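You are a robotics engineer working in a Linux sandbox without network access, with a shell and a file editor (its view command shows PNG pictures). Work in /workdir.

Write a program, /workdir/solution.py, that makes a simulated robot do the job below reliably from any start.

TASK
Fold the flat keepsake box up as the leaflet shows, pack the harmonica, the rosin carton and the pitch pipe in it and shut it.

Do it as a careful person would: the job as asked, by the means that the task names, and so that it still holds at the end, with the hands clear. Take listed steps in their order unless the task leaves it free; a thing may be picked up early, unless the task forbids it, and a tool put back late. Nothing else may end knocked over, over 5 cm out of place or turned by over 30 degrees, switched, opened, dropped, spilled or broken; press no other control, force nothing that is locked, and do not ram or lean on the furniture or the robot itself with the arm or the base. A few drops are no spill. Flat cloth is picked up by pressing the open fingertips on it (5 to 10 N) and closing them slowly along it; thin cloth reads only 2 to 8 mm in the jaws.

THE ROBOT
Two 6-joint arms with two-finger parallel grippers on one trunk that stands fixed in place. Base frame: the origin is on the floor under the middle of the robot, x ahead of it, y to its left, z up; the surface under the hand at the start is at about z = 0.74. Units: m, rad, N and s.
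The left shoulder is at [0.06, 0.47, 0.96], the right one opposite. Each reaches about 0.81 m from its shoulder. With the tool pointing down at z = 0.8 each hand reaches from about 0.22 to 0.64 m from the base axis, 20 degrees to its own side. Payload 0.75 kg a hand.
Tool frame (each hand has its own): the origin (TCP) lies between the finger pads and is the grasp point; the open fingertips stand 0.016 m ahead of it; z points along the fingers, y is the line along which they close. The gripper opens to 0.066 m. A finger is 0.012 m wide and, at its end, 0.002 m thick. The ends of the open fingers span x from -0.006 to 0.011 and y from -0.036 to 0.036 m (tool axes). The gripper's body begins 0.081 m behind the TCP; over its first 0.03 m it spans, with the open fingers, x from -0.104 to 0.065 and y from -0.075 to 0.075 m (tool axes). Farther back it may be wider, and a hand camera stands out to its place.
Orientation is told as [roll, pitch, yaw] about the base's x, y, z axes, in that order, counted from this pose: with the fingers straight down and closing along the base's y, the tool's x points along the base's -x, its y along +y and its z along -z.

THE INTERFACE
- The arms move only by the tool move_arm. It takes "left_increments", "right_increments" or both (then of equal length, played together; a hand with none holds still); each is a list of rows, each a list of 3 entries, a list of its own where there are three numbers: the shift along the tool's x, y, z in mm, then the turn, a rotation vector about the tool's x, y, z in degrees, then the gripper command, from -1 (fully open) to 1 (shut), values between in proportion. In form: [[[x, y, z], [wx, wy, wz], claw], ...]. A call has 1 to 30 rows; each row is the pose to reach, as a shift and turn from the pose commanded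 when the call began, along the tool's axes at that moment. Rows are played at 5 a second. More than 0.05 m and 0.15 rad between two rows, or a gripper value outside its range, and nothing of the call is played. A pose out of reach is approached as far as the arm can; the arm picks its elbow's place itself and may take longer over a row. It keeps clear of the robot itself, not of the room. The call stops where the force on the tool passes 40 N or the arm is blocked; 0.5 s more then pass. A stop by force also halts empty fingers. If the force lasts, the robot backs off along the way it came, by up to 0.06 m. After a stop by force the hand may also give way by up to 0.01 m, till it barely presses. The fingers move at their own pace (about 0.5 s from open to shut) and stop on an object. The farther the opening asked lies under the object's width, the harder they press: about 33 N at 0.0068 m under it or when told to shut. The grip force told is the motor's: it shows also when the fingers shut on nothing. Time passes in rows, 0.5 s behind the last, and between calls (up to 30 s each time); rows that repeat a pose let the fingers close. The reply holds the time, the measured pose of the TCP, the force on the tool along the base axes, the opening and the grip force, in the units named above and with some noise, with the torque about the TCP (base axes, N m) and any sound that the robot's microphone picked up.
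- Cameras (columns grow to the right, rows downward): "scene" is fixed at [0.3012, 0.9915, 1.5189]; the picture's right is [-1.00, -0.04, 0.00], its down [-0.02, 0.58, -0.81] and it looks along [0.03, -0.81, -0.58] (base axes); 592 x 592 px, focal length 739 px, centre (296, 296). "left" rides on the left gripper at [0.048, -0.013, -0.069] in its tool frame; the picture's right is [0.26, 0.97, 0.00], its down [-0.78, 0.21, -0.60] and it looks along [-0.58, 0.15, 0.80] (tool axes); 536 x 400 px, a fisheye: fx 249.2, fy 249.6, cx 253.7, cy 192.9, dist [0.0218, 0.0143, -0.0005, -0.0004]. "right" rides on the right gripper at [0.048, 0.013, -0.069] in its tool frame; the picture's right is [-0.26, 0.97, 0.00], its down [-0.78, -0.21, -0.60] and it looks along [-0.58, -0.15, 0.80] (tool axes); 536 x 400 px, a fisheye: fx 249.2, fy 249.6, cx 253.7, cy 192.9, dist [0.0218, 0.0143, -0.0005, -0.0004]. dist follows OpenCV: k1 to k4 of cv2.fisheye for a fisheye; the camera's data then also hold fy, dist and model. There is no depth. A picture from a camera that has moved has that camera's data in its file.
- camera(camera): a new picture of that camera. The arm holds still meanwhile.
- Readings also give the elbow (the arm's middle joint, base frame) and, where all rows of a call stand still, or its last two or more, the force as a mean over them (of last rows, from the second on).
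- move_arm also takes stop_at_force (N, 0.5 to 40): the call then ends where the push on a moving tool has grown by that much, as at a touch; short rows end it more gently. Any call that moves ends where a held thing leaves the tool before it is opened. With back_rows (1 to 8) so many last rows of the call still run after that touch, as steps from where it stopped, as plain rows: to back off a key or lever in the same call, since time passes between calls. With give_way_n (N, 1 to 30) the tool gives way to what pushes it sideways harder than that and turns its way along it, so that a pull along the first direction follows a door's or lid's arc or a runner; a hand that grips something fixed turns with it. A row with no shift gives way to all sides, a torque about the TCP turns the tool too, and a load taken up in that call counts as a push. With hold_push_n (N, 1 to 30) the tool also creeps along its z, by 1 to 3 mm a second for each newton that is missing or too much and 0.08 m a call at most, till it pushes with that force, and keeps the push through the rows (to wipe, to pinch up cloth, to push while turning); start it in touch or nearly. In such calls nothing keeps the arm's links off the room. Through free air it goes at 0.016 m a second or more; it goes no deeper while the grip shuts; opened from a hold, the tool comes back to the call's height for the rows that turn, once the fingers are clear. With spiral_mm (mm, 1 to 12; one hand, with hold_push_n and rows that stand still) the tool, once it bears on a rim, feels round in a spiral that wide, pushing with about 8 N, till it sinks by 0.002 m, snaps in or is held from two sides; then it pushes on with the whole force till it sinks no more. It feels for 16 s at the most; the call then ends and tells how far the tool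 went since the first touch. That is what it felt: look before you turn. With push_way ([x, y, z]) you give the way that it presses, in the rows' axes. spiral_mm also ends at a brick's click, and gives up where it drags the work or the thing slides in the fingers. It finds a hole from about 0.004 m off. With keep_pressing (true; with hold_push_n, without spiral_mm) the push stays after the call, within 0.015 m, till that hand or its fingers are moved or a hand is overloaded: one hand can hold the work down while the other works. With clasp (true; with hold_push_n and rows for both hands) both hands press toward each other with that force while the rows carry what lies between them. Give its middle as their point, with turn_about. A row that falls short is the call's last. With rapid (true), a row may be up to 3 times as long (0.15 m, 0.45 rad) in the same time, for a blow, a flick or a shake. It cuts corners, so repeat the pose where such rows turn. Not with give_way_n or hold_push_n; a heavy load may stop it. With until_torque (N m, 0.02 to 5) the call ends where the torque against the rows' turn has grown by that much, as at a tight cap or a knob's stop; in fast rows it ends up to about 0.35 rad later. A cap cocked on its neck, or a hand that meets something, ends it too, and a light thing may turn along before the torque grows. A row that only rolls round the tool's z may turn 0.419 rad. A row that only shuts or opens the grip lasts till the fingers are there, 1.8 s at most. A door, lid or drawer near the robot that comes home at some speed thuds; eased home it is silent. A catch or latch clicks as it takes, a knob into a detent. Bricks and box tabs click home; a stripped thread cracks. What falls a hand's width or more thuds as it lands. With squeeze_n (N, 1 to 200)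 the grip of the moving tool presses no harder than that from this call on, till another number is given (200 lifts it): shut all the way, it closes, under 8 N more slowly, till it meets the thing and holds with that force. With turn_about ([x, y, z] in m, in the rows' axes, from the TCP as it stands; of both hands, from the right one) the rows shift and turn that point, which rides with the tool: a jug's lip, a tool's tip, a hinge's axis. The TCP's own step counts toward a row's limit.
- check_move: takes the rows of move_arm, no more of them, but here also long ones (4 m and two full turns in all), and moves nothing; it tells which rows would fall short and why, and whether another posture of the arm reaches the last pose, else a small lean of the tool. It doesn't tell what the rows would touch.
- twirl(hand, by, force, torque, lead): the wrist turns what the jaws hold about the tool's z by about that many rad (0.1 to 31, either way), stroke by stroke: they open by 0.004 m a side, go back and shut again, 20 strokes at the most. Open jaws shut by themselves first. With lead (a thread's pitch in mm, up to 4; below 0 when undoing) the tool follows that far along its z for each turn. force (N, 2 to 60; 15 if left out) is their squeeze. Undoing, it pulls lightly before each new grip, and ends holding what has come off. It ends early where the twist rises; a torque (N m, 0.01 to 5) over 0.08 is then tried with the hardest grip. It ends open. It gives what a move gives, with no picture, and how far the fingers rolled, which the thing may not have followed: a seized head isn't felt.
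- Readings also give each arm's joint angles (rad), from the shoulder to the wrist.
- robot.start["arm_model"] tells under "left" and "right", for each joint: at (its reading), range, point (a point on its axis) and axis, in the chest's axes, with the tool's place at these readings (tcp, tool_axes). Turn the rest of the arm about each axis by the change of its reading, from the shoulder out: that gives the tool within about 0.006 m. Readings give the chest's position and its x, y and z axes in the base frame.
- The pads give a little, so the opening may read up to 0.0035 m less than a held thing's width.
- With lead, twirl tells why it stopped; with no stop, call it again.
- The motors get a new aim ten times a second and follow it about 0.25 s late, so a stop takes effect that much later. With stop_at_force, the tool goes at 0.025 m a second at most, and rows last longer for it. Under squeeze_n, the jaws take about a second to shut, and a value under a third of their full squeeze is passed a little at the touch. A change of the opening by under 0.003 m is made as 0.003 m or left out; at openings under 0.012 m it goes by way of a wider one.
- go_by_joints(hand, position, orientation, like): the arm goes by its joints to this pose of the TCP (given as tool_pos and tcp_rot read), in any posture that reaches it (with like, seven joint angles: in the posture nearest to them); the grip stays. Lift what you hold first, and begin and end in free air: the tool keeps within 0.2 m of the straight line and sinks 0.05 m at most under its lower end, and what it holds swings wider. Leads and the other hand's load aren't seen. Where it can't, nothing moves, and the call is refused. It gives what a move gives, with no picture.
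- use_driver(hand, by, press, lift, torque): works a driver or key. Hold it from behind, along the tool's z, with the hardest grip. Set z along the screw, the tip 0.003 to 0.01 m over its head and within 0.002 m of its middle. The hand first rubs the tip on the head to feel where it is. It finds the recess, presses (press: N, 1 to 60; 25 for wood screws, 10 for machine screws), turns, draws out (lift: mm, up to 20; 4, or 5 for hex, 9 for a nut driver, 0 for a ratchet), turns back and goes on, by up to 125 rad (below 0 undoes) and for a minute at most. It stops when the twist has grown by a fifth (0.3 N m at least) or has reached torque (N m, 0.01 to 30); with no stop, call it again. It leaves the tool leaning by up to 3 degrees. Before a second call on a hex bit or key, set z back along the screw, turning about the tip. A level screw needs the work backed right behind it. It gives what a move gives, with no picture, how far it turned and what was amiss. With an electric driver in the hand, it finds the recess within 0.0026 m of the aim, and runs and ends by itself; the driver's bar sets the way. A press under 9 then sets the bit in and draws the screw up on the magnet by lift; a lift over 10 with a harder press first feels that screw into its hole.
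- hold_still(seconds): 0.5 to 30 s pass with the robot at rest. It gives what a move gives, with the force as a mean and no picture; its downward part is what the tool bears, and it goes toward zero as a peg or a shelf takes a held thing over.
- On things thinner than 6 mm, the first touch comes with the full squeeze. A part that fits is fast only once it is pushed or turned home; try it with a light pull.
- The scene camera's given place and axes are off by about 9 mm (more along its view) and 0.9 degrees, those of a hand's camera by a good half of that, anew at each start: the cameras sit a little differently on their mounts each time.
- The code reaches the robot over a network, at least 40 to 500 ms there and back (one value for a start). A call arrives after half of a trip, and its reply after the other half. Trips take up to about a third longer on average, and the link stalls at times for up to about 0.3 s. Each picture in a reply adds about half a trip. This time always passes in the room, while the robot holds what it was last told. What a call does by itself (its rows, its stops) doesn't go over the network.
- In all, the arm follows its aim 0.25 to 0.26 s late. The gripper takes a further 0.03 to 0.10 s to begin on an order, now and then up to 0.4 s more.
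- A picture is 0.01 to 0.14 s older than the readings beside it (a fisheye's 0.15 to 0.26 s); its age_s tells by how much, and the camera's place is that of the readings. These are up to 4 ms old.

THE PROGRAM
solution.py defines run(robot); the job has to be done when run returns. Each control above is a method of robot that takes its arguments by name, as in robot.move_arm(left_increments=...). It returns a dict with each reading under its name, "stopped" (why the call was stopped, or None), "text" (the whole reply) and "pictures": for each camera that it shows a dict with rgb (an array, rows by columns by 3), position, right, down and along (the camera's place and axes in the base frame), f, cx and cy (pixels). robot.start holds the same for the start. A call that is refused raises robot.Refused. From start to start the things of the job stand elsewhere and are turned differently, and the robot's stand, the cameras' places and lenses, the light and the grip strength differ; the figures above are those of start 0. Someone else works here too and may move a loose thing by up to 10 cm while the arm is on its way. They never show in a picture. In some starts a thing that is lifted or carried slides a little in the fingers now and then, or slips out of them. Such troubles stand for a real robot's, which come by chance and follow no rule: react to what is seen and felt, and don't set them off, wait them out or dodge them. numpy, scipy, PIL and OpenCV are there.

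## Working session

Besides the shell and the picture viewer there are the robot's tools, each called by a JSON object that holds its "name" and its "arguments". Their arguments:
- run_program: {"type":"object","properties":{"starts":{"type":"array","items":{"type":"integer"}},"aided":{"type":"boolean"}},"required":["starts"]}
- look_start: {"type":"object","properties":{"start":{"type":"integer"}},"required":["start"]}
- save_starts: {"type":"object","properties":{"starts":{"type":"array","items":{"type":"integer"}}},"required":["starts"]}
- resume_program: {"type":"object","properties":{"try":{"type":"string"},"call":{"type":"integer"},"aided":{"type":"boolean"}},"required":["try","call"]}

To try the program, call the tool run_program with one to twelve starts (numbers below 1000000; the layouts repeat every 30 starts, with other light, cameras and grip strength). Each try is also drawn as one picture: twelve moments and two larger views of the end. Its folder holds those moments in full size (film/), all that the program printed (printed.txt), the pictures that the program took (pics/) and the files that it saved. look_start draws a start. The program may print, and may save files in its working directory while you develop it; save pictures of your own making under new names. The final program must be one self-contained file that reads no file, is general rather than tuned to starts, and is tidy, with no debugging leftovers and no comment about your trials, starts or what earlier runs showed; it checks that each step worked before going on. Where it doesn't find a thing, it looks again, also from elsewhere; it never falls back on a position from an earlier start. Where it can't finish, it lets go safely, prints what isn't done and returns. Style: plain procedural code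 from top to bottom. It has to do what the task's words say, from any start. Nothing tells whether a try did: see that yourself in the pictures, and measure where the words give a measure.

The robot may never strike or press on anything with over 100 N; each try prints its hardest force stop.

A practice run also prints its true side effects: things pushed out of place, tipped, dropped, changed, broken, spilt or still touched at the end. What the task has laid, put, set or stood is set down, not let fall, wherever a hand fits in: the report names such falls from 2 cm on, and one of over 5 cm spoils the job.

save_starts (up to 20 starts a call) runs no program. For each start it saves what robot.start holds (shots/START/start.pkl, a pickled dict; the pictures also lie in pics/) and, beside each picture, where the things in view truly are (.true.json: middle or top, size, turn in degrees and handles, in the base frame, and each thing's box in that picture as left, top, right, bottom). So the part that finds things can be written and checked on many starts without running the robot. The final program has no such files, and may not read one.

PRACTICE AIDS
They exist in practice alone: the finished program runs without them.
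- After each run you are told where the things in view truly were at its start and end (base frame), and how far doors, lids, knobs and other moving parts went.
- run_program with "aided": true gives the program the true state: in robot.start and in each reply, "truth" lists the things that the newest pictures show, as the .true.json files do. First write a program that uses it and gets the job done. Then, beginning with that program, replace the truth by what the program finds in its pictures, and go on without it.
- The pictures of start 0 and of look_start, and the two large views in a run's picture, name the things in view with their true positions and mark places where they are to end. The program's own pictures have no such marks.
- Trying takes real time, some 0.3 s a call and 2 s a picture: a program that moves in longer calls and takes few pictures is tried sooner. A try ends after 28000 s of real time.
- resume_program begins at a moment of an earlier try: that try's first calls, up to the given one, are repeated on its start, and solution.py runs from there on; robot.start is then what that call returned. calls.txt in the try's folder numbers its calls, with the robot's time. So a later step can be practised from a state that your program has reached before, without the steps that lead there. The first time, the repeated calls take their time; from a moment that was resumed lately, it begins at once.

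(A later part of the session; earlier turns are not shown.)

```bash
cd /workdir; cat src/4look.py src/5move.py
```

```text
# ---------------------------------------------------------------- looking at the box

def box_top():
    return placed(BOX['pose'], BOX['folds'], RIM_PLACE, RIM_PANEL)[:, 2].max() - TABLE


def over(hand, point, R, opening=None, tip=TIP):
    """Travel to a pose, high enough to pass over the box as it stands."""
    travel(hand, point, R, opening, tip, max(box_top() + 0.03, 0.06))


def look(hand, eyes, target, doubts=None, height=0.33, guesses=({},)):
    """Measure the box's pose and the folds in doubt from eyes (u, v); look from elsewhere if that fails.

    Of several guesses at the folds, the one that then covers the most card counts.
    """
    for du, dv, dz, turn in ((0, 0, 0, 12), (0.03, -0.03, 0.04, 24), (-0.03, 0.04, 0.06, 45), (0.02, 0.02, -0.04, 45)):
        views = []
        for u, v in eyes:
            point_camera(hand, at(u + du, v + dv, height + dz), at(*target, 0), box_axes()[1], clear=box_top() + 0.035)
            views.append(take_view(hand))
        fits = [read_box(views, dict(BOX['folds'], **guess), doubts or {}, turn) for guess in guesses]
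        fit = max(fits, key=lambda each: each['cover'])
        if len(fits) > 1: note('   guesses', [(round(each['cover']), round(each['share'], 2), [round(each['folds'][k]) for k in guesses[0]]) for each in fits])
        moved = norm(fit['pose'][:2] - BOX['pose'][:2])
        noted(fit, doubts)
        if fit['share'] > 0.5 and fit['error'][:2].max() < 0.003:
            BOX.update(pose=fit['pose'], folds=fit['folds'])
            if moved < 0.05:
                return
        elif fit['share'] > 0.35:
            BOX['pose'] = fit['pose']
    raise RuntimeError('the box was lost from sight')


def look_over(hand, doubts=None):
    look(hand, [(0, -0.03)], (0, -0.04), doubts)


def look_at_fold(hand, name, doubt, others=None):
    """Look at a panel from inside and outside its hinge, which between them show any angle."""
    _, hinge, out, outline = PANELS[name]
    out, middle = np.array(out), np.mean(outline, 0)
    middle = middle + out * (out @ (hinge - middle))
    eyes = sorted([middle - 0.17 * out, middle + 0.08 * out], key=lambda eye: norm(at(*eye, 0) - where(hand)))
    look(hand, eyes, 0.6 * middle - [0, 0.02], dict(others or {}, **{name: doubt}))
    return BOX['folds'][name]


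# ---------------------------------------------------------------- looking for the things to pack

THINGS = {      # length, width, grip in N, place (u, v) in the box
    'harmonica': (0.1, 0.027, 20, (0.036, 0)),
    'rosin carton': (0.052, 0.034, 8, (-0.025, -0.045)),
    'pitch pipe': (0.054, 0.054, 15, (-0.022, 0.025))}
THICK = 0.018
SEEN = {}       # per thing: its middle and the direction of its length


def thing_votes(view, name):
    """+1 where a pixel has that thing's colour, -1 where it has not, 0 where the fingers are."""
    free = ARM[view['hand']]['free']
    red, green, blue = np.moveaxis(np.log(view['rgb'] + 8), 2, 0)
    bare = table_map(view, card_votes(view), (0.25, -0.1), (0.55, 0.35), 0.005) < -0.9
    redder, yellower, lighter = [tint - np.median(table_map(view, tint, (0.25, -0.1), (0.55, 0.35), 0.005)[bare])
                                 for tint in (red - green, green - blue, green)]
    margin = {'harmonica': np.min([lighter - 0.25, 3 * (0.09 - yellower), -2 * (redder + 0.06)], 0),
              'rosin carton': yellower - redder - 0.38,
              'pitch pipe': redder - 0.28}[name]
    lettering = np.ones((9, 9) if name == 'pitch pipe' else (3, 3))
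    return cv2.morphologyEx(np.float32(np.clip(margin * 8, -1, 1)), cv2.MORPH_CLOSE, lettering) * free


def match_thing(views, name, low, high, cell):
    """How well, where and how turned a thing's shape best matches its colour in that part of the table."""
    length, breadth = THINGS[name][:2]
    height = THICK * (0.7 if name == 'rosin carton' else 1)
    votes = sum(table_map(view, thing_votes(view, name), low, high, cell, height) for view in views)
    votes /= np.maximum(sum(table_map(view, ARM[view['hand']]['free'], low, high, cell, height) for view in views), 1)
    half = int((length / 2 + 0.02) / cell)
    grid = np.dstack(np.mgrid[-half:half + 1, -half:half + 1]) * cell
    best = (-np.inf, None, None)
    for turn in range(0, 180, 3) if length > breadth else [0]:
        axes = rot(UP, turn)
        outside = (abs(grid @ axes[:2, :2]) - [length / 2, breadth / 2]).max(2)
        if length == breadth:
            outside = np.linalg.norm(grid, axis=2) - length / 2
        core = np.clip(0.2 - outside / 0.004, 0, 1)
        ring = np.clip((0.013 - outside) / 0.004, 0, 1) - core
        scores = cv2.filter2D(votes, -1, np.float32(core / core.sum() - ring / ring.sum()) / 2)
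        if scores.max() > best[0]:
            place = low + np.array(np.unravel_index(scores.argmax(), scores.shape)) * cell
            best = scores.max(), np.r_[place, TABLE], axes[:, 0]
    return best


def survey_things(names, height=0.37):
    """Look over the table on the left and note where each thing most likely lies."""
    views = []
    for eye, target, across in (((0.3, 0.2), (0.33, 0.19), EY), ((0.42, 0.22), (0.55, 0.19), EY),
                                ((0.4, 0.36), (0.45, 0.25), EX), ((0.4, 0.2), (0.45, 0.08), EX),
                                ((0.3, 0.1), (0.34, 0), EY)):
        point_camera('left', np.r_[eye, TABLE + height], np.r_[target, TABLE], across, (1,), box_top() + 0.035)
        views.append(take_view('left'))
    for name in names:
        score, *SEEN[name] = match_thing(views, name, np.array([0.18, -0.2]), np.array([0.76, 0.5]), 0.003)
        note('survey', name, score, SEEN[name][0])


def find_thing(name):
    """Look at a thing from right above where it was, and over the whole table if it is not there."""
    for height in (0, 0.37, 0.3, 0.42):
        if height:
            survey_things([name], height)
        for _ in range(2):
            middle = SEEN[name][0]
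            point_camera('left', middle + 0.27 * UP, middle, EY, clear=box_top() + 0.035)
            score, *place = match_thing([take_view('left')], name, middle[:2] - 0.15, middle[:2] + 0.15, 0.0015)
            note('hover', name, score, place[0], TR.get(name, {}).get('centre'))
            if score < 0.55:
                break
            SEEN[name] = place
            if norm(place[0] - middle) < 0.04:
                return
    raise RuntimeError(f'the {name} was not found')


# ---------------------------------------------------------------- moving and holding the box

SPOTS = {       # where the box has to lie for the arms to reach what a step needs
    'far side': (0.35, -0.17, 0), 'near side': (0.405, -0.24, 0), 'ears': (0.375, -0.26, 0),
    'inner wall': (0.375, -0.26, 0), 'front wall': (0.325, -0.158, 0), 'flap': (0.385, -0.1, 0),
    'near wing': (0.385, -0.1, 0), 'far wing': (0.385, -0.1, -20), 'lid': (0.31, -0.08, 0), 'shut': (0.363, -0.037, 17)}


def first_reachable(hand, ways, what):
    """The first of several ways, each a list of poses, that the hand can follow."""
    for way in ways:
        if reachable(hand, [pose[:2] for pose in way]):
            return way
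    raise RuntimeError(f'the {hand} hand cannot reach {what}')


def carried_along(spot, place, closing):
    """Poses of a hand that stays at one place on the box while the box goes to a spot."""
    change = spot - BOX['pose']
    count = int(max(norm(change[:2]) / 0.012, abs(change[2]) / 3, 2)) + 1
    poses = [BOX['pose'] + change * share for share in np.linspace(0, 1, count + 1)]
    return [(np.r_[pose[:2], TABLE] + rot(UP, pose[2]) @ place, down(rot(UP, pose[2]) @ closing)) for pose in poses]


def pin(hand, point, R, newtons):
    """Hold the box down with the shut fingertips."""
    arm = ARM[hand]
    over(hand, point + 0.04 * UP, R, 0)
    arrive(hand, point + 0.012 * UP)
    go(hand, point + 0.001 * UP, step=0.004)
    press(hand, 12)
    arm['press'], rows = 16, [arm['aim'] + (0, ZERO, TIP)] * 2
    for _ in range(5):
        if bear(hand, rows, newtons):
            break


def withdraw(*hands):
    for hand in hands:
        lift(hand, 0.02)
        park(hand, box_top() + 0.035)


def drag_ways(hand, spot, rows):
    """Ways for one hand's fingertips to stay on the flat box while it goes to a spot, the most upright first."""
    across = unit(np.cross(UP, ARM[hand]['shoulder'] - at(0, rows[0], 0)))
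    return [[(point, rot(across, lean) @ down(sign * across)) for point, _ in carried_along(spot, [u, v, CARD], EY)]
            for lean in (0, 20, 35) for v in rows for u in (0, 0.06, -0.06) for sign in (-1, 1)]


def drag(spot):
    """Slide the flat box under the fingertips; it takes both hands to turn it."""
    ways = {}
    if abs(spot[2] - BOX['pose'][2]) > 2:
        ways = {'left': way for way in drag_ways('left', spot, (0.18,))[::-1] if reachable('left', way)}
    if not ways:
        spot = np.r_[spot[:2], BOX['pose'][2]]
    rows = (-0.2, -0.12) if ways else (-0.06, -0.12, -0.2)
    ways['right'] = first_reachable('right', drag_ways('right', spot, rows), 'the flat box')
    withdraw('right')
    for hand, way in ways.items():
        pin(hand, *way[0], 16)
    note('drag', list(ways), [(force(h), ARM[h]['press']) for h in ways])
    play({hand: [row(point, R, 0, 5.5 * unit(way[-1][0] - way[0][0] + 1e-6) - ARM[hand]['press'] * UP) for point, R in way]
          for hand, way in ways.items()})
    note('   dragged', [(force(h), (where(h) - ways[h][-1][0]) * 1000) for h in ways])
    withdraw(*ways)
    BOX['pose'] = spot


def shift(spot):
    """Slide the box by a raised side, lifted a little so that the table does not hold it back."""
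    hand = 'right'
    u = 0.093 + 0.03 * cos(BOX['folds']['far side'])
    way = first_reachable(hand, [carried_along(spot, [side * u, v, 0.032], -EX) for side in SIDES
                                 for v in (-0.01, -0.03, -0.05) if BOX['folds'][SIDES[side] + ' side'] > 70], 'the box')
    point, R = way[0]
    over(hand, point + 0.045 * UP, R, 0.045)
    arrive(hand, point, step=0.012)
    stay(hand, 0, 5, squeeze_n=24)
    go(hand, point + 0.007 * UP, step=0.004)
    arrive(hand, way[-1][0] + 0.007 * UP, way[-1][1], step=0.012)
    go(hand, way[-1][0] + 0.002 * UP, step=0.004)
    stay(hand, 0.03, 3)
    lift(hand, 0.05)
    BOX['pose'] = spot


def bring_box(step, slack=0.012):
    """Move the box to the spot for a step, unless it lies within that slack of it."""
    spot = np.array(SPOTS[step])
    for _ in range(6):
        off = BOX['pose'] - spot
        if norm(off[:2]) < slack and abs(off[2]) < slack * 300:
            return
        if where('left')[1] < 0.25:
            withdraw('left')
        if BOX['folds']['far side'] > 70:
            shift(spot)
        else:
            drag(spot)
        look_over('right')
        slack += 0.001
    raise RuntimeError('the box could not be moved into place')
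```

```bash
cd /workdir; cat src/6fold.py
```

```text
# ---------------------------------------------------------------- raising a panel that lies on the table

CREASES = {     # point on the hinge, outer finger, length, steepest lean, resting angle wanted, first bend
    'far side': ((0.0915, -0.02), -1, 0.0515, 50, 84, 160),
    'near side': ((-0.0915, -0.02), 1, 0.0515, 50, 84, 160),
    'inner wall': ((0, 0.1544), 1, 0.0492, 47, 14, 150),
    'flap': ((0, -0.33), -1, 0.042, 50, 80, 160),
    'near wing': ((-0.087, -0.235), 1, 0.0425, 50, 54, 110),
    'far wing': ((0.087, -0.235), -1, 0.0425, 44, 54, 110)}


def stroke(name, bend):
    """Press one fingertip down behind a hinge and fold the panel up to that angle with the other."""
    hand, arm, rest = 'right', ARM['right'], max(BOX['folds'][name], 0)
    place, side, length, steepest = CREASES[name][:4]
    if name == 'inner wall':        # creased too far, it would fold instead of raising the front wall
        steepest -= rest
    hinge, out = at(*place, CARD), np.array(PANELS[name][2]) @ box_axes()
    spare = OPEN - length * cos(rest) - CARD * sin(rest)
    behind = min(0.046, length - 0.003, max(spare - 0.006, 0.63 * spare))
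    inner, outer, foot = finger(-side, OPEN), finger(side, OPEN), hinge - out * behind

    def leaning(lean):
        return rot(np.cross(out, UP), lean) @ down(side * out)

    def pivot(lean, opening, asked=None, push=ZERO, back=0):
        point = foot - out * back + UP * 0.002 * sin(max(lean, 0))
        return row(point, leaning(lean), opening if asked is None else asked, push, finger(-side, opening))

    def narrowest(lean):
        return behind * cos(lean) + CARD + length * cos(min(92 if lean >= steepest else 86, bend - lean))

    arm.update(press=22, overloaded=False)
    over(hand, foot + 0.06 * UP, leaning(0), OPEN, inner)
    if rest < 14:       # feel for the table, then keep the outer fingertip just over it
        beside = foot + out * OPEN - CARD * UP
        arrive(hand, beside + 0.012 * UP, leaning(-6), tip=outer)
        go(hand, beside, step=0.004, tip=outer)
        play({hand: [row(beside, leaning(-6), OPEN, -UP * newtons, outer) for newtons in (6, 12, 18, 24)]})
        table, lean = where(hand, outer)[2], -2.8
        foot[2] = table + CARD
        for _ in range(12):
            firm = bear(hand, [pivot(lean, OPEN)] * 2)
            gap = (where(hand, outer)[2] - table) * 1000
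            if firm and abs(gap - 0.05) < 0.25:
                break
            lean += np.clip((0.05 - gap) / 1.15, -1, 1)
    else:
        lean = 0
        go(hand, foot + 0.008 * UP, step=0.008, tip=inner, free=True)
        go(hand, foot, step=0.004, tip=inner)
        press(hand, 16)
        for _ in range(5):
            if bear(hand, [pivot(lean, OPEN)] * 2):
                break
    foot[2] = where(hand, inner)[2]
    upright, closed, slipped = lean, 0.006, False
    squeeze = 13 if rest < 3 else 11 if rest < 33 else 15       # more would pull the card from under the finger
    trace = []
    for _ in range(40):     # close on the panel's edge, then lean over with it
        opening = width(hand)
        tight = opening < narrowest(lean) + 0.002 or (closed < 0.0007 and opening < 0.0655)
        slipped = rest < 20 and lean > upright and closed > 0.005 and NOW['reply']['right_finger_force'] < 2.5
        trace.append('%.0f:w%.0f f%.0f a%.0f' % (lean, opening * 1000, NOW['reply']['right_finger_force'], TR.get(name, {}).get('now', 0)))
        if slipped or arm['overloaded'] or (tight and lean >= steepest):
            break
        leans = np.linspace(lean, min(steepest, lean + 6), 4)[1:] if tight or lean > upright else [lean] * 2
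        lean = leans[-1]
        asked = max(opening - 0.008, narrowest(lean))
        bear(hand, [pivot(each, max(asked, opening - closed), asked) for each in leans], squeeze_n=squeeze)
        closed = max(opening - width(hand), 0)
    opening, back, reached = width(hand), 0, 0
    last = (behind * sin(180 - bend) + CARD) / sin(180 - bend + lean)
    for _ in range(8 if behind > 0.03 else 0):      # draw the panel over, since it springs back
        if arm['overloaded'] or reached > bend - 1:
            break
        openings = np.linspace(opening, max(last, opening - 0.005), 3)
        bear(hand, [pivot(lean, each, push=-5 * out, back=back) for each in openings], squeeze_n=30)
        opening, tip = openings[-1], where(hand, finger(side, width(hand)))
        across, up = (tip - hinge) @ out, tip[2] - foot[2]
        reached = np.degrees(np.arctan2(up, across) + np.arcsin(min(CARD / np.hypot(across, up), 1)))
        if opening <= last:
            back, last = back + 0.001, last - 0.003
    opening = width(hand)
    note('stroke', name, 'rest %.0f behind %.0f lean %.0f w %.0f reached %.0f/%.0f' % (rest, behind * 1000, lean, opening * 1000, reached, bend), 'SLIP' * bool(slipped), 'OVER' * arm['overloaded'], 'true', TR.get(name, {}).get('now'), 'foot %.1f' % ((where(hand, finger(-side, opening)) - hinge) @ out * 1000), frontst() if name == 'inner wall' else '', '|', ', '.join(trace) if rest < 30 else '')
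    for newtons in (14, 9, 5, 2, 0):        # lean back and open; lifted while it leans, the hand would hook the box
        opening, pointing = width(hand), true_pose(hand)[1][:, 2]
        lean = np.degrees(np.arctan2(pointing @ out, -pointing[2]))
        foot = where(hand, finger(-side, opening)) - UP * 0.002 * sin(max(lean, 0))
        if play({hand: [pivot(lean + (min(lean, 12) - lean) * share, min(OPEN, opening + 0.004 + (OPEN - opening) * share),
                              push=-newtons * UP) for share in np.r_[0, np.linspace(0, 1, 12)]]}):
            break
    lift(hand, 0.06)
    return reached


def crease(name):
    """Stroke a panel until it rests at the angle wanted."""
    wanted, bend = CREASES[name][4:]
    ears = {ear: 6 for ear in PANELS if PANELS[ear][0] == name and ear.endswith('ear')}
    for _ in range(16):
        if BOX['folds'][name] >= wanted:
            return
        bring_box(name, 0.013)
        reached = stroke(name, bend)
        BOX['folds'][name] = max(min(BOX['folds'][name] + 15, wanted), 0.54 * reached)
        for ear in ears:        # bent this far, a side presses its ears outward on the floor
            BOX['folds'][ear] = min(BOX['folds'][ear], 2 * (146 - reached))
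        rest = look_at_fold('right', name, 25, ears)
        if reached > bend - 8:
            bend = min(bend + max(wanted + 3 - rest, 0) / 0.7, 172)
    raise RuntimeError(f'the {name} does not stay folded')


# ---------------------------------------------------------------- the ears

EARS = {f'{SIDES[su]} {ENDS[sv]} ear': (su, sv) for su, sv in ((1, -1), (-1, -1), (-1, 1), (1, 1))}


def ear_frame(su, sv, height):
    """An ear's hinge at that height, the way out of the box across it and the way out along it."""
    U, V = box_axes()
    tilt = 0.04 * cos(BOX['folds'][SIDES[su] + ' side'])
    return at(su * (0.0915 + tilt), sv * 0.0932, height), su * U, sv * V, tilt


def dip(hand, point, R, opening, height):
    """Come down from that height over a point, the fingers round a panel; False if they landed on it."""
    over(hand, point + (height + 0.012) * UP, R, opening)
    arrive(hand, point + height * UP)
    return go(hand, point, step=0.008) and where(hand)[2] < point[2] + 0.006


def holds_card(hand, layers=1):
    """Whether the fingers are where they should be, with that much card between them."""
    return abs(width(hand) - 0.0052 * layers + 0.0028) < 0.0013 * layers and norm(true_pose(hand)[0] - ARM[hand]['aim'][0]) < 0.014


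def fold_ear(su, sv, bend):
    """Take an ear from above and turn it in about its upright hinge, farther than it has to stay."""
    hand, name = 'right', f'{SIDES[su]} {ENDS[sv]} ear'
    hinge, U, V, tilt = ear_frame(su, sv, 0.031)

    def pose(angle, sign):
        along = V * cos(angle) - U * sin(angle)
        return hinge + 0.038 * along - U * tilt * min(1, angle / 60), down(sign * np.cross(UP, along)), None

    sweeps = [np.r_[np.linspace(max(BOX['folds'][name], first), bend, 24), np.linspace(bend, 88, 9)] for first in (-12, -5, 3)]
    way = first_reachable(hand, [[pose(angle, sign) for angle in sweep] for sweep in sweeps for sign in (1, -1)], f'the {name}')
    if dip(hand, *way[0][:2], 0.06, 0.028) and stay(hand, 0, 5, squeeze_n=30) and holds_card(hand):
        BOX['folds'][name] = 0.52 * bend if play({hand: path(hand, way)}) and holds_card(hand) else 30
    note('ear', name, 'w %.1f' % (width(hand) * 1000), BOX['folds'][name], (true_pose(hand)[0] - ARM[hand]['aim'][0]) * 1000)
    lift(hand, 0.045, 0.02)


def crimp_ear(su):
    """Pinch a back ear flat against its side, so that it rests square."""
    hand, name = 'right', f'{SIDES[su]} back ear'
    hinge, U, V, _ = ear_frame(su, -1, 0.028)

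    def pose(angle, sign):
        slant = min(42, (180 - angle) / 2)
        closing = U * cos(slant) - V * sin(slant)
        tip = hinge + 0.036 * (V * cos(angle) - U * sin(angle)) + 0.002 * (V * sin(angle) + U * cos(angle))
        opening = np.clip(((hinge - tip) @ U + 0.002 + 0.016 * sin(slant)) / cos(slant), 0.003, OPEN)
        return tip + closing * opening / 2, down(sign * closing), opening

    angles = np.linspace(BOX['folds'][name] - 18, 180, 18)
    way = first_reachable(hand, [[pose(angle, sign) for angle in angles] for sign in (1, -1)], f'the {name}')
    if dip(hand, *way[0], 0.031):
        play({hand: path(hand, way)}, squeeze_n=30)
        if stay(hand, 0, 3) and holds_card(hand, 2):
            BOX['folds'][name] = 96
        note('crimp', name, 'w %.1f' % (width(hand) * 1000), TR.get(name, {}).get('now'), (true_pose(hand)[0] - ARM[hand]['aim'][0]) * 1000)
        play({hand: path(hand, way[::-2])})
    lift(hand, 0.045)


def look_at_ears():
    for su in SIDES:
        doubts = {name: 30 for name in EARS if EARS[name][0] == su and BOX['folds'][name] < 66}
        look('right', [(-0.08 * su, 0)], (0.11 * su, 0), doubts)


def fold_ears():
    for _ in range(5):
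        loose = [name for name in EARS if BOX['folds'][name] < (66 if 'front' in name else 87)]
        if not loose:
            return
        bring_box('ears')
        withdraw('right')
        pin('left', at(0, 0.19, CARD), rot(-EX - 0.176 * EY, 40) @ FINGERS_DOWN, 16)
        for name in loose:
            if BOX['folds'][name] < 66:
                fold_ear(*EARS[name], 152)
            if 'back' in name and BOX['folds'][name] >= 66:
                crimp_ear(EARS[name][0])
        withdraw('right', 'left')
        before = BOX['pose'].copy()
        look_at_ears()
        if abs(BOX['pose'][2] - before[2]) > 7:     # the box turned along with an ear
            BOX['folds'].update({name: min(BOX['folds'][name], 60) for name in loose if 'front' in name})
    raise RuntimeError('the ears do not stay folded in')


# ---------------------------------------------------------------- the double front wall

def heading(angle):
    return np.array([cos(angle), sin(angle)])


def rolled(wall, fold, aside=0):
    """The left hand's row with the front wall at one angle and the inner wall folded down by another."""
    V, slope = box_axes()[1], wall + fold
    edge = 0.051 * heading(wall) + 0.0067 * heading(wall + 0.3 * fold) + 0.0492 * heading(slope)
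    short = np.interp(slope, [130, 170], [0.012, 0.016])
    v, z = edge - short * heading(max(slope, 75)) + CARD * heading(max(slope, 75) - 90)
    lean = np.clip((262 - slope) * 0.55, -2, 40)
    R = rot(np.cross(UP, V), lean) @ rot(V, -min(24, (40 - lean) * 0.7)) @ down(V)
    to_wall = np.clip((CARD - v * sin(wall) + z * cos(wall)) / sin(wall + lean), 0.008, OPEN)
    opening = np.clip((slope - 70) * 0.0008, 0, min(to_wall + np.interp(slope, [150, 178], [0.009, 0]), OPEN))
    push = 3 * (UP * cos(slope) - V * sin(slope)) - UP * np.clip((fold - 100) * 0.4, 0, 12)
    return row(at(-0.03, 0.0967 + v + aside, CARD / 2 + max(z, 0.002)), R, opening, push, finger(-1, opening))


def roll_wall():
    """Raise the front wall by its inner wall, roll that down inside, and end gripping both."""
    hand, folds = 'left', BOX['folds']
    wall, fold = max(folds['front wall'], 0), folds['wall top'] + folds['inner wall']
    p, R, opening = rolled(wall, fold, 0.015)[:3]
    over(hand, p + R @ TIP + 0.04 * UP + 0.01 * box_axes()[1], R, opening)
    arrive(hand, p + R @ TIP, step=0.01)
    bias = ARM[hand]['bias']
    way = [(wall + 14 * share, fold + 27 * share) for share in np.linspace(0, 1, 5)]
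    way += [(angle, fold + 27) for angle in np.linspace(min(wall + 20, 90), 90, 14)]
    way += [(90, angle) for angle in np.arange(fold + 33, 180, 6)] + [(90, 180)]
    for first in range(0, len(way), 4):
        early = way[first][1] < 100
        moved = play({hand: [rolled(*angles) for angles in way[first:first + 4]]}, early, squeeze_n=20)
        note('   roll', np.round(way[first:first + 4][-1]), frontst(), (true_pose(hand)[0] - ARM[hand]['aim'][0]) * 1000, 'w %.1f' % (width(hand) * 1000))
        if early and (not moved or true_pose(hand)[0][2] > ARM[hand]['aim'][0][2] + 0.014):
            ARM[hand]['bias'] = bias
            return False
    ARM[hand]['bias'], last = bias, rolled(90, 180)
    for _ in range(4):      # the tabs stand over their slots only when the walls are pinched together
        stay(hand, 0, 4, squeeze_n=200)
        relax(hand)
        note('   pinch w %.1f' % (width(hand) * 1000), frontst(), inbox(hand), force(hand))
        if width(hand) < 0.0095:
            return width(hand) > 0.005
        opening = width(hand) + 0.006
        stay(hand, opening, 2)
        play({hand: path(hand, [(at(-0.03, 0.1 - opening / 2, 0.021), last[1], None)], 0.005, push=last[3])})
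    return False


def seat_tabs():
    """Press on the top of the double wall while the left hand, which holds it shut, strokes the inner wall down."""
    U, V = box_axes()
    arm, grip = ARM['right'], where('left')
    BOX['pose'][:2] += V[:2] * ((grip - at(0, 0.0933, 0)) @ V)
    NOW['clicked'] = False
    travel('right', at(0.085, 0, 0.096), rot(U, 12) @ rot(V, 32) @ down(U), 0)
    for aside in (0, -0.004, 0.004, -0.002, 0.002, 0.008, -0.008)[:TRIES]:
        point = at(0.068, 0.0915 + aside, 0.057)
        arrive('right', point + 0.012 * UP)
        go('right', point, step=0.003)
        press('right', 16)
        arm['press'], rows = 24, [arm['aim'] + (0, ZERO, TIP)] * 2
        for _ in range(6):
            on_top = where('right')[2] > point[2] - 0.008
            if not on_top or bear('right', rows, 33):
                break
        note('   seat', arm['press'], force('right'), inbox('right'), frontst())
        if on_top:
            play({'left': path('left', [(np.r_[grip[:2], TABLE + 0.011], None, None)], 0.002, push=-14 * UP)}, squeeze_n=14)
            note('   slid', force('right'), inbox('right'), force('left'), inbox('left'), 'w %.1f' % (width('left') * 1000), frontst())
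            if NOW['clicked']:
                break
            play({'left': path('left', [(np.r_[grip[:2], TABLE + 0.022], None, None)], 0.004, push=10 * UP)})
            relax('left')
            note('   up', force('right'), inbox('right'), force('left'), inbox('left'), 'w %.1f' % (width('left') * 1000), frontst())
        lift('right', point[2] + 0.012 - where('right')[2])
    relax('left')
    stay('left', 0.05, 3)
    if NOW['clicked']:
        bear('right', rows, 33)
        bear('right', rows, 33)
    note('   open', force('right'), inbox('right'), frontst())
    lift('right', 0.012)
    go('right', where('right') + 0.02 * U - 0.06 * V + 0.02 * UP)


def look_at_front():
    """See whether the front wall stands locked, has sprung back, or never rose."""
    names = ('front wall', 'wall top', 'inner wall', 'far front ear', 'near front ear')
    states = ((90, 90, 90, 90, 90), (52, 31, 70, 83, 83), (30, 3, 40, 80, 80), (0, 1, 22, 80, 80))
    look('right', [(0.18, 0.08), (-0.12, 0.08)], (0, 0.06), {'front wall': 8, 'inner wall': 8}, 0.24,
         [dict(zip(names, state)) for state in states])
    if BOX['folds']['front wall'] > 76:
        BOX['folds'].update(dict.fromkeys(names + ('far side', 'near side'), 90))


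def close_front():
    for _ in range(ROUNDS):
        if BOX['folds']['front wall'] > 76:
            return
        if BOX['folds']['front wall'] < 10:
            crease('inner wall')
        bring_box('front wall')
        U = box_axes()[0]
        pin('right', at(0, -0.03, CARD), rot(U, 30) @ down(-U), 20)
        held = roll_wall()
        lift('right', 0.008)
        go('right', at(0, -0.08, 0.12))
        if held and not SKIP.pop():
            seat_tabs()
        lift('left', 0.045, 0.05)
        go('left', at(0, 0.2, 0.13))
        withdraw('left')
        look_at_front()
    if BOX['folds']['front wall'] <= 76:
        raise RuntimeError('the tabs of the inner wall do not stay in their slots')
```

```bash
cd /workdir; cat src/7pack.py src/8shut.py src/9run.py; cat dev/tail.py dev/x2.py dev/x7.py
```

```text
# ---------------------------------------------------------------- picking and placing

def grasps(name, middle, along, goal, closing):
    """Pairs of tool axes to take a thing and to set it down with, the best first."""
    length, breadth = THINGS[name][:2]
    toward = unit((ARM['left']['shoulder'] - middle) * [1, 1, 0])
    others = [SEEN[other][0] + SEEN[other][1] * share * (THINGS[other][0] - THINGS[other][1])
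              for other in SEEN if other != name for share in (-0.5, 0, 0.5)]
    options = []
    for turn in range(0, 360, 180 if length > breadth else 30):
        across = rot(UP, turn) @ np.cross(UP, along)
        room = min([norm(middle + side * across * 0.04 - other) for side in SIDES for other in others] + [0.05])
        for lean in (16, 24, 8, 30):
            for sign in (-1, 1):
                cost = abs(lean - 17) - 20 * np.cross(UP, across) @ toward - 1500 * room + sign
                options.append((cost, rot(across, -lean) @ down(sign * across), rot(closing, -lean) @ down(sign * closing)))
    for _, start, end in sorted(options, key=lambda option: option[0]):
        if all(reachable('left', [(point + z * UP, R) for z in (0, 0.04)]) for point, R in ((middle, start), (goal, end))):
            return start, end
    return None


def draw_nearer(name):
    """Slide a thing that lies too far off toward the shoulder, with the fingertips on its top."""
    hand, (middle, along) = 'left', SEEN[name]
    toward = unit((ARM[hand]['shoulder'] - middle) * [1, 1, 0])
    sideways, top = np.cross(UP, toward), middle + THICK * UP - 0.003 * toward
    way = first_reachable(hand, [[(top + toward * distance + z * UP, rot(sideways, lean) @ down(sign * sideways))
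                                  for distance, z in ((0, 0.015), (0, 0), (0.13, 0))]
                                 for lean in range(24, 49, 6) for sign in (-1, 1)], f'the {name}')
    over(hand, *way[0], 0)
    stay(hand, free=True)
    go(hand, top, step=0.004)
    press(hand, 9)
    play({hand: path(hand, [way[-1] + (0,)], 0.008, push=3 * toward - 9 * UP)})
    note('drawn', force(hand), (where(hand) - way[-1][0]) * 1000)
    lift(hand, 0.05)
    SEEN[name] = [middle + 0.11 * toward, along]


def holds(name):
    return abs(width('left') - THINGS[name][1] + 0.001) < 0.005


def carry(name, goal, closing):
    """Take a thing and set it down at the goal, the fingers closing that way; False if that failed."""
    hand, arm = 'left', ARM['left']
    _, breadth, grip, _ = THINGS[name]
    find_thing(name)
    axes = grasps(name, *SEEN[name], goal, closing)
    if not axes:
        draw_nearer(name)
        return False
    middle = SEEN[name][0]
    over(hand, middle + 0.06 * UP, axes[0], OPEN)
    score, closer, _ = match_thing([take_view(hand)], name, middle[:2] - 0.09, middle[:2] + 0.09, 0.001)
    note('closer', name, score, (closer - middle) * 1000)
    if score < 0.35 or norm(closer - middle) > 0.02:
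        return False
    if score > 0.6:
        middle = closer
    arrive(hand, middle + 0.028 * UP, opening=min(breadth + 0.02, OPEN))
    go(hand, middle + 0.005 * UP, step=0.008)
    stay(hand, 0, 6, squeeze_n=grip)
    note('grip', name, 'w %.1f' % (width(hand) * 1000))
    arm['carrying'] = holds(name)
    if arm['carrying']:
        travel(hand, goal + 0.075 * UP, axes[1], clear=0.08)
        arm['carrying'] = holds(name) and stay(hand, free=True) and go(hand, goal + 0.017 * UP, step=0.012, free=True)
    done = arm['carrying'] and holds(name)
    arm['carrying'] = False
    if done:
        go(hand, goal + 0.005 * UP, step=0.004)
        SEEN[name] = [np.r_[goal[:2], TABLE], np.cross(UP, closing)]
    note('carried', name, done, 'w %.1f' % (width(hand) * 1000))
    stay(hand, min(breadth + 0.01, OPEN), 3)
    lift(hand, 0.08)
    return done


def in_the_way(name):
    middle, along = SEEN[name]
    length, breadth = THINGS[name][:2]
    ends = [middle + along * side * (length - breadth) / 2 for side in SIDES]
    return any(end[0] - breadth / 2 < 0.5 and end[1] - breadth / 2 < 0.095 for end in ends)


def make_room():
    """Put aside the things that lie where the box has to go."""
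    survey_things(THINGS)
    for name in THINGS:
        for _ in range(5):
            if not in_the_way(name):
                break
            places = [np.array([x, y, TABLE]) for x in np.arange(0.3, 0.5, 0.02) for y in np.arange(0.19, 0.31, 0.02)]
            goal = max(places, key=lambda place: min([norm(place - SEEN[other][0]) for other in THINGS if other != name] + [0.13]))
            carry(name, goal, EX)
        else:
            raise RuntimeError(f'the {name} could not be put aside')
    park('left')
    look_over('right')


def is_packed(name):
    u, v = box_axes() @ (SEEN[name][0] - at(0, 0, 0))
    return max(abs(u), abs(v)) < 0.08


def pack():
    for name, (_, _, _, place) in THINGS.items():
        for _ in range(7):
            if is_packed(name):
                break
            carry(name, at(*place, CARD), box_axes()[0])
            find_thing(name)
            look_at_lid('left', LID_LOW[1:])
        else:
            raise RuntimeError(f'the {name} could not be packed')


# ---------------------------------------------------------------- the lid

LID_LOW = ((0, 0, 58), (20, 2, 58), (42, 15, 58))        # likely angles of back wall, lid and wings
LID_HIGH = ((50, 30, 60), (91, 61, 88), (90, 89, 88))


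def on_lid(u, swing, along, off):
    """A point along the lid from its hinge and off its outer face, the lid swung up that far from flat."""
    v, z = 0.051 * heading(180 - min(swing, 90)) + along * heading(180 - swing) + off * heading(270 - swing)
    return at(u, v - 0.0965, z + CARD / 2)


def lid_swing():
    return BOX['folds']['back wall'] + BOX['folds']['lid']


def look_at_lid(hand, states):
    """Measure how the lid stands, from guesses at the angles of back wall, lid and wings."""
    guesses = [{'back wall': wall, 'lid': lid, 'far wing': wings, 'near wing': wings} for wall, lid, wings in states]
    doubts = {'back wall': 10, 'lid': 10, 'flap': 5, 'far wing': 4, 'near wing': 4}
    look(hand, [(-0.12, -0.05), (0.12, 0.02)], (0, -0.07), doubts, 0.36, guesses)


def start_lid():
    """Lift the lid by a wing, so that it rests high enough for a hand to get under it."""
    hand = 'right'
    for turn in range(4):
        if lid_swing() > 15:
            return
        bring_box('lid')
        withdraw('right')
        U = box_axes()[0]
        pin('left', at(-0.03, -0.02, CARD), rot(U, -25) @ down(U), 22)
        u = 0.087 + 0.028 * cos(BOX['folds']['far wing'])
        way = [(on_lid(u, swing, 0.065, -0.02), rot(U, -0.4 * swing) @ down(-U), None)
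               for swing in np.r_[np.linspace(max(lid_swing(), 0), 94 + 4 * turn, 19), np.linspace(94, 55, 7)]]
        over(hand, way[0][0] + 0.05 * UP, way[0][1], 0.035)
        arrive(hand, way[0][0], step=0.012)
        stay(hand, 0, 4, squeeze_n=20)
        note('wing w %.1f' % (width(hand) * 1000))
        if width(hand) > 0.001:
            play({hand: path(hand, way)})
            BOX['folds'].update({'back wall': 18, 'lid': 2})
        stay(hand, 0.03, 3)
        go(hand, where(hand) + true_pose(hand)[1] @ [0, 0, -0.03] + 0.02 * UP)
        withdraw('right', 'left')
        look_at_lid(hand, LID_LOW)
    raise RuntimeError('the lid does not stay off the table')


def pushing(swing, along=0.14, off=0.004, u=0, twist=0, opening=0):
    """A pose of the right hand with one fingertip on the lid's outer face."""
    U, V = box_axes()
    R = rot(UP * sin(swing) - V * cos(swing), -twist) @ rot(U, np.clip(160 - swing, 15, min(70, 36 + swing))) @ down(U)
    return on_lid(u, swing, along, off) - R[:, 1] * opening / 2, R, opening


def push_lid_up():
    """With the left hand on the front wall, push back wall and lid up until the lid leans over the box."""
    hand, swing, U = 'right', lid_swing(), box_axes()[0]
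    withdraw('right')
    pin('left', at(0, 0.093, 0.056), rot(U, -45) @ down(U), 14)
    travel(hand, *pushing(swing, 0.22, 0.04), clear=box_top() + 0.05)
    arrive(hand, *pushing(swing, off=0.03))
    for swings in np.array_split(np.linspace(swing, 121, 33), 3):
        play({hand: path(hand, [pushing(each) for each in swings])}, True)
        note('   push', swings[-1], lidst())


def stand_lid():
    start_lid()
    bring_box('shut', 0.007)
    push_lid_up()
    play({'right': path('right', [pushing(swing) for swing in range(120, 24, -4)] + [pushing(28, 0.22, 0.02)])})
    BOX['folds'].update({'back wall': 37, 'lid': 8})
    park('right', box_top() + 0.05)
    lift('left', 0.04)
    look_at_lid('left', LID_LOW)


def together(left, right, squeeze=ZERO):
    """Move both hands through their poses in step, pushing toward each other with that force."""
    rows = dict(left=path('left', left, push=-squeeze), right=path('right', right, push=squeeze))
    count = max(map(len, rows.values()))
    play({hand: [own[((k + 1) * len(own) - 1) // count] for k in range(count)] for hand, own in rows.items()}, True)
    note('   both', lidst(), *[(true_pose(k)[0] - ARM[k]['aim'][0]) * 1000 for k in HANDS])


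def enter_wings():
    """Press both wings in and bring the lid down between the hands till they are inside the box."""
    U, V = box_axes()
    slant = U * cos(54) + V * sin(54)

    def far(swing, u):
        return on_lid(u, swing, 0.135, -0.024), rot(np.cross(UP, slant), 54) @ down(np.cross(slant, UP)), 0

    def near(swing, u, off=0.004):
        return pushing(swing, off=off, u=0.061 - u, twist=22, opening=OPEN)

    push_lid_up()
    play({'right': path('right', [pushing(121, u=-0.056, opening=OPEN), near(121, 0.117)])}, True)
    play({'right': path('right', [near(121, 0.08)], 0.008, push=3 * U)})
    note('   near in', lidst())
    lift('left', 0.02)
    point, R, _ = far(121, 0.12)
    go('left', point + 0.07 * V + 0.005 * U, R)
    go('left', point, free=True)
    go('left', far(121, 0.105)[0], free=True)
    biases = {hand: ARM[hand]['bias'] for hand in HANDS}
    for u in (0.09, 0.08):
        together([far(121, u)], [near(121, 0.08)], 5 * U)
    for swing in range(128, 153, 8):
        together([far(swing - 4, 0.08), far(swing, 0.08)], [near(swing - 4, 0.08), near(swing, 0.08)], 5 * U)
        if any(true_pose(hand)[0][2] > ARM[hand]['aim'][0][2] + 0.012 for hand in HANDS):
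            break       # a wing has landed on a side
    for hand in HANDS:
        note('   bias', hand, (ARM[hand]['bias'] - biases[hand]) * 1000)
        ARM[hand]['bias'] = biases[hand]
    together([far(swing, 0.105)], [near(swing, 0.105)])
    together([far(swing, 0.125)], [near(swing, 0.105, 0.04)])
    go('left', where('left') + 0.08 * V + 0.03 * UP)
    BOX['folds'].update({'back wall': 91, 'lid': 61, 'far wing': 88, 'near wing': 88})
    park('right', 0.24)


def tuck_flap():
    """Lower the lid, push the flap in behind the front wall, and press the lid home."""
    U, swing = box_axes()[0], min(lid_swing(), 160)
    R = rot(U, -56) @ down(U)
    over('left', at(0, 0.17, 0.09), rot(U, -30) @ down(U), 0)
    arrive('left', at(0, 0.135, 0.08), R)
    over('right', *pushing(swing, off=0.03))
    stay('right', free=True)
    together([(at(0, 0.118, 0.073), R, 0)], [pushing(each) for each in np.linspace(swing + 2, 163.5, 4)])
    go('left', at(0, 0.079, 0.073), step=0.008)
    note('   tucked', lidst())
    play({'right': path('right', [pushing(each) for each in (165, 167, 169, 171)])})
    go('left', at(0, 0.13, 0.08))
    note('   away', lidst())
    play({'right': path('right', [pushing(each) for each in (173, 175, 177, 179, 180)])})
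    press('right', 10)
    note('   home', lidst(), where('right'), force('right'))
    BOX['folds'].update({'lid': 85})
    withdraw('right', 'left')


def shut():
    for _ in range(5):
        if lid_swing() < 140:
            bring_box('shut', 0.012)
            enter_wings()
            look_at_lid('left', LID_HIGH)
        else:
            tuck_flap()
            look('right', [(-0.16, 0), (0.16, 0)], (0, 0), {'lid': 8, 'flap': 8}, 0.22,
                 [{'back wall': wall, 'lid': lid, 'far wing': wings, 'near wing': wings} for wall, lid, wings in LID_HIGH])
            if lid_swing() > 175:
                return
    raise RuntimeError('the lid does not stay shut')


# ---------------------------------------------------------------- the job

STEPS = (       # what has to be done, how, and how to see where things stand if that went wrong
    ('finding the flat box', calibrate, lambda: None),
    ('making room for the box', make_room, lambda: look_over('right')),
    ('raising the far side', lambda: crease('far side'), lambda: look_at_fold('right', 'far side', 35)),
    ('raising the near side', lambda: crease('near side'), lambda: look_at_fold('right', 'near side', 35)),
    ('folding the ears in', fold_ears, look_at_ears),
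    ('locking the front wall', close_front, look_at_front),
    ('creasing the flap', lambda: crease('flap'), lambda: look_at_fold('right', 'flap', 35)),
    ('creasing the near wing', lambda: crease('near wing'), lambda: look_at_fold('right', 'near wing', 35)),
    ('creasing the far wing', lambda: crease('far wing'), lambda: look_at_fold('right', 'far wing', 35)),
    ('raising the back wall and lid', stand_lid, lambda: look_at_lid('right', LID_LOW)),
    ('packing the three things', pack, lambda: look_at_lid('left', LID_LOW)),
    ('shutting the lid', shut, lambda: look_at_lid('left', LID_LOW[1:] + LID_HIGH)))


def let_go():
    """Put down what is carried, open both hands and take them out of the way."""
    for hand in HANDS:
        try:
            relax(hand)
            if ARM[hand]['carrying']:
                ARM[hand]['carrying'] = False
                go(hand, np.r_[where(hand)[:2], TABLE + 0.008], step=0.008)
            stay(hand, min(width(hand) + 0.012, OPEN), 3)
            lift(hand, 0.06)
            park(hand, 0.24)
        except (RuntimeError, NOW['robot'].Refused) as error:
            print(f'The {hand} hand could not be parked: {error}.')


def attempt(what, step, look_again):
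    """Do one step; if it goes wrong, let go, look again and go on from what is seen."""
    for turn in range(3):
        try:
            if turn:
                look_again()
            step()
            return True
        except (RuntimeError, NOW['robot'].Refused) as error:
            print(f'Trouble in {what}: {error}.')
            say(traceback.format_exc())
            let_go()
    return False


def run(robot):
    set_up(robot)
    for number, step in enumerate(STEPS):
        if not attempt(*step):
            print('Not done:', ', '.join(what for what, _, _ in STEPS[number:]) + '.')
            return
    for hand in HANDS:
        park(hand)
    print('The box is folded, packed and shut.')


# ================================================================ development only
import pickle, time, sys
np.set_printoptions(suppress=True, precision=3, linewidth=220)
LOG = []; TR = {}; T0 = time.time()
NAMES = {'left': 'far', 'right': 'near'}
def dname(n):
    n = n.replace('flat keepsake box ', '').replace('lid flap', 'flap').replace(' lid wing', ' wing')
    return n.replace('left', 'far').replace('right', 'near')
class Count:
    def __init__(s, robot, n=0): s.r = robot; s.n = n; s.start = robot.start; s.Refused = robot.Refused; s.keep(robot.start)
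    def keep(s, r): TR.update({dname(x['name']): x for x in r.get('truth', [])})
    def __getattr__(s, k):
        f = getattr(s.r, k)
        def g(**kw):
            if NOW['reply']['clock'] > NOW.get('until', 1e9): raise TooLong()
            s.n += 1; old = TR.get('flat keepsake box'); r = f(**kw); s.keep(r); new = TR.get('flat keepsake box')
            if old and new:
                d = (np.array(new['centre']) - old['centre']) * 1000; dy = (new['yaw'] - old['yaw'] + 180) % 360 - 180
                chain = [x.name for x in traceback.extract_stack()[:-1] if x.name not in ('<lambda>', 'send', 'play', 'g', 'attempt', 'stages', 'run', '<module>')][-3:]
                if (norm(d) > 6 or abs(dy) > 4) and not {'shift', 'drag'} & set(chain): say('   MOVE', s.n, np.round(d).astype(int), round(dy), '>'.join(chain))
            odd = [l[:170] for l in r['text'].split('\n') if l and not re.match('clock|left_|right_|chest|stops so|left joints|right joints|stopped: None', l)] if k != 'camera' else []
            if odd: say('   ODD', s.n, odd, [r.get(h + '_ft_force') for h in HANDS], '>'.join([x.name for x in traceback.extract_stack()[:-1] if x.name not in ('<lambda>', 'send', 'play')][-2:]))
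            return r
        return g
def say(*a):
    with open('notes.txt', 'a') as f: print(*a, file=f)
def note(*a):
    say('[%d %ds %ds]' % (NOW['robot'].n, NOW['reply']['clock'], time.time() - T0), *['%.3f' % x if isinstance(x, float) else x for x in a])
def true_state():
    b = TR.get('flat keepsake box')
    return b and (np.r_[b['centre'][:2], (b['yaw']) % 360 - 180], {k: round(v['now']) for k, v in TR.items() if abs(v.get('now', 0)) > 0.5})
_make_view = make_view
def make_view(hand, picture):
    v = _make_view(hand, picture)
    LOG.append(dict(hand=hand, n=NOW['robot'].n, picture=dict(picture, rgb=cv2.imencode('.png', picture['rgb'])[1]), reply={k: x for k, x in NOW['reply'].items() if k != 'pictures'},
                    arm={k: x for k, x in ARM[hand].items() if k != 'free'}, box=pickle.loads(pickle.dumps(BOX)), truth=dict(TR), tag=NOW.get('tag')))
    with open('log.pkl', 'ab') as f: pickle.dump(LOG.pop(), f)
    return v
def ck(name):
    pickle.dump((ARM, BOX, {k: v for k, v in NOW.items() if k != 'robot'}, TR, NOW['robot'].n), open('ck_%s.pkl' % name, 'wb')); note('CHECKPOINT', name)
def resume(robot, run, name):
    a, b, c, t, n = pickle.load(open('/workdir/runs/%s/ck_%s.pkl' % (run, name), 'rb')); ARM.update(a); BOX.update(b); NOW.update(c); TR.update(t); NOW['robot'] = Count(robot, n)
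def lidst():
    t = true_state()
    return '' if not t else ' '.join('%s=%d' % (k, t[1].get(k, 0)) for k in ('back wall', 'lid', 'flap', 'far wing', 'near wing')) + ' %s' % t[0]
def noted(fit, doubts):
    t = true_state(); short = lambda k: k.replace(' wall', 'W').replace(' wing', 'Wg').replace(' side', 'S').replace(' front ear', 'FE').replace(' back ear', 'BE').replace('wall ', '')
    names = [k for k in fit['doubts'] if k in (doubts or {}) or (t and abs(t[1].get(k, 0) - fit['folds'][k]) > 4)]
    note('look %.2f' % fit['share'], fit['pose'], *([(fit['pose'] - t[0]) * [1000, 1000, 1]] if t else []), ' '.join('%s=%.0f~%.1f' % (short(k), fit['folds'][k], fit['doubts'][k]) + ('/%d' % t[1].get(k, 0) if t else '') for k in names))
def frontst():
    t = true_state()
    return '' if not t else '%s %s' % ([t[1].get(k, 0) for k in ('front wall', 'wall top', 'inner wall')], t[0])
import traceback
TRIES, ROUNDS, SKIP = 7, 4, [False] * 99
LIMIT = dict(all=800)
STAGES = list(zip('calibrate room far near ears front flap nwing fwing stand pack shut'.split(), STEPS))
class TooLong(Exception): pass
def stages(first=0, last=99):
    for name, step in STAGES[first:last]:
        NOW['tag'] = name; NOW['until'] = NOW['reply']['clock'] + LIMIT.get(name, LIMIT.get('all', 1e9))
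        try:
            if not attempt(*step): print('GAVE UP', name); return
        except Exception as e:
            say(traceback.format_exc()); print('FAILED', name, repr(e)[:150]); return
        NOW['seen'] = dict(SEEN); ck(name)
    for h in HANDS: park(h)
    print('DONE', lidst())
def snap(tag, cam='scene'):
    cv2.imwrite('s_%s.png' % tag, NOW['robot'].camera(camera=cam)['pictures'][cam]['rgb'][..., ::-1])
def inbox(h): return np.round(rot(UP, -BOX['pose'][2]) @ (where(h) - at(0, 0, 0)) * 1000, 1)
def resume_any(robot, runs, ckname):
    x = robot.start['clock']
    name = min(runs, key=lambda r: abs(pickle.load(open('/workdir/runs/%s/ck_%s.pkl' % (r, ckname), 'rb'))[2]['reply']['clock'] - x))
    resume(robot, name, ckname); SEEN.update(NOW['seen']); NOW['clicked'] = False
def run(robot):
    robot = Count(robot); set_up(robot); stages()
import glob
_s = open('/workdir/src/6fold.py').read(); _s = _s[_s.index('def stroke('):_s.index('def crease(')]
_s = _s.replace("    trace = []\n", "    trace = []; squeeze, inward = NOW['exp']; steepest = 15\n")
_s = _s.replace("pivot(each, max(asked, opening - closed), asked)", "pivot(each, max(asked, opening - closed), asked, -inward * out * (opening < 0.0635 or lean > upright))")
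_s = _s.replace("min(steepest, lean + 6)", "min(steepest + 1, lean + 6)").replace("(tight and lean >= steepest)", "lean >= steepest")
_s = _s.replace("'rest %.0f behind", "NOW['exp'], np.round(force(hand)), 'rest %.0f behind")
exec(_s)
def run(robot):
    if robot.start['clock'] > 1000:
        G = {}; exec(''.join(open(f).read() for f in sorted(glob.glob('/workdir/dev/src_bak5/[1-9]*.py'))) + open('/workdir/dev/tail.py').read(), G)
        G['resume_any'](robot, ('075_start37',), 'fwing')
        for name in ('pin', 'lift', 'park', 'arrive'):
            def wrap(f, name=name):
                def g(*a, **k):
                    r = f(*a, **k); G['note'](name, a[0], G['inbox'](a[0]), G['force'](a[0]), G['TR']['flat keepsake box']['centre'])
                    if name != 'arrive': G['snap']('%d_%s_%s' % (G['NOW']['robot'].n, name, a[0])); G['snap']('%d_%s_%s_L' % (G['NOW']['robot'].n, name, a[0]), 'left')
                    return r
                return g
            G[name] = wrap(G[name])
        G['look_at_lid'] = lambda *a: 1 / 0
        G['stages'](9, 10); return
    robot = Count(robot); set_up(robot)
    L = lambda z: robot.move_arm(left_increments=[[[0, 0, z * k / 2], [0, 0, 0], -1] for k in (1, 2, 2, 2)])
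    if abs(robot.start['left_tool_pos'][0] - 0.3193) + abs(robot.start['left_tool_pos'][1] - 0.1513) < 0.0008:
        for k in range(3):
            L(-50); r = L(50); say('left after', k, r['left_tool_pos'])
            if k == 1: r = robot.move_arm(right_increments=[[[0, 0, -5 * j], [0, 0, 0], -1] for j in range(1, 8)] + [[[0, 20, -35], [0, 0, 0], -1], [[0, -20, -35], [0, 0, 0], -1]], stop_at_force=0.5); say(r['stopped'])
        return
    stages(0, 2)
    for name in ('far side', 'near wing', 'far wing'):
        NOW['until'] = 1e9
        try:
            bring_box(name, 0.013); off = BOX['pose'] - true_state()[0]
            for exp in ((13, 0), (15, 5), (13, 5), (17, 8), (13, 0), (15, 5)):
                if np.hypot(*(BOX['pose'] - SPOTS[name])[:2]) > 0.016: bring_box(name, 0.013)
                NOW['exp'] = exp; stroke(name, 160); BOX['pose'] = true_state()[0] + off
                if TR[name]['now'] > 4: break
            BOX['folds'][name] = TR[name]['now']
        except Exception: say(traceback.format_exc()); let_go()
```

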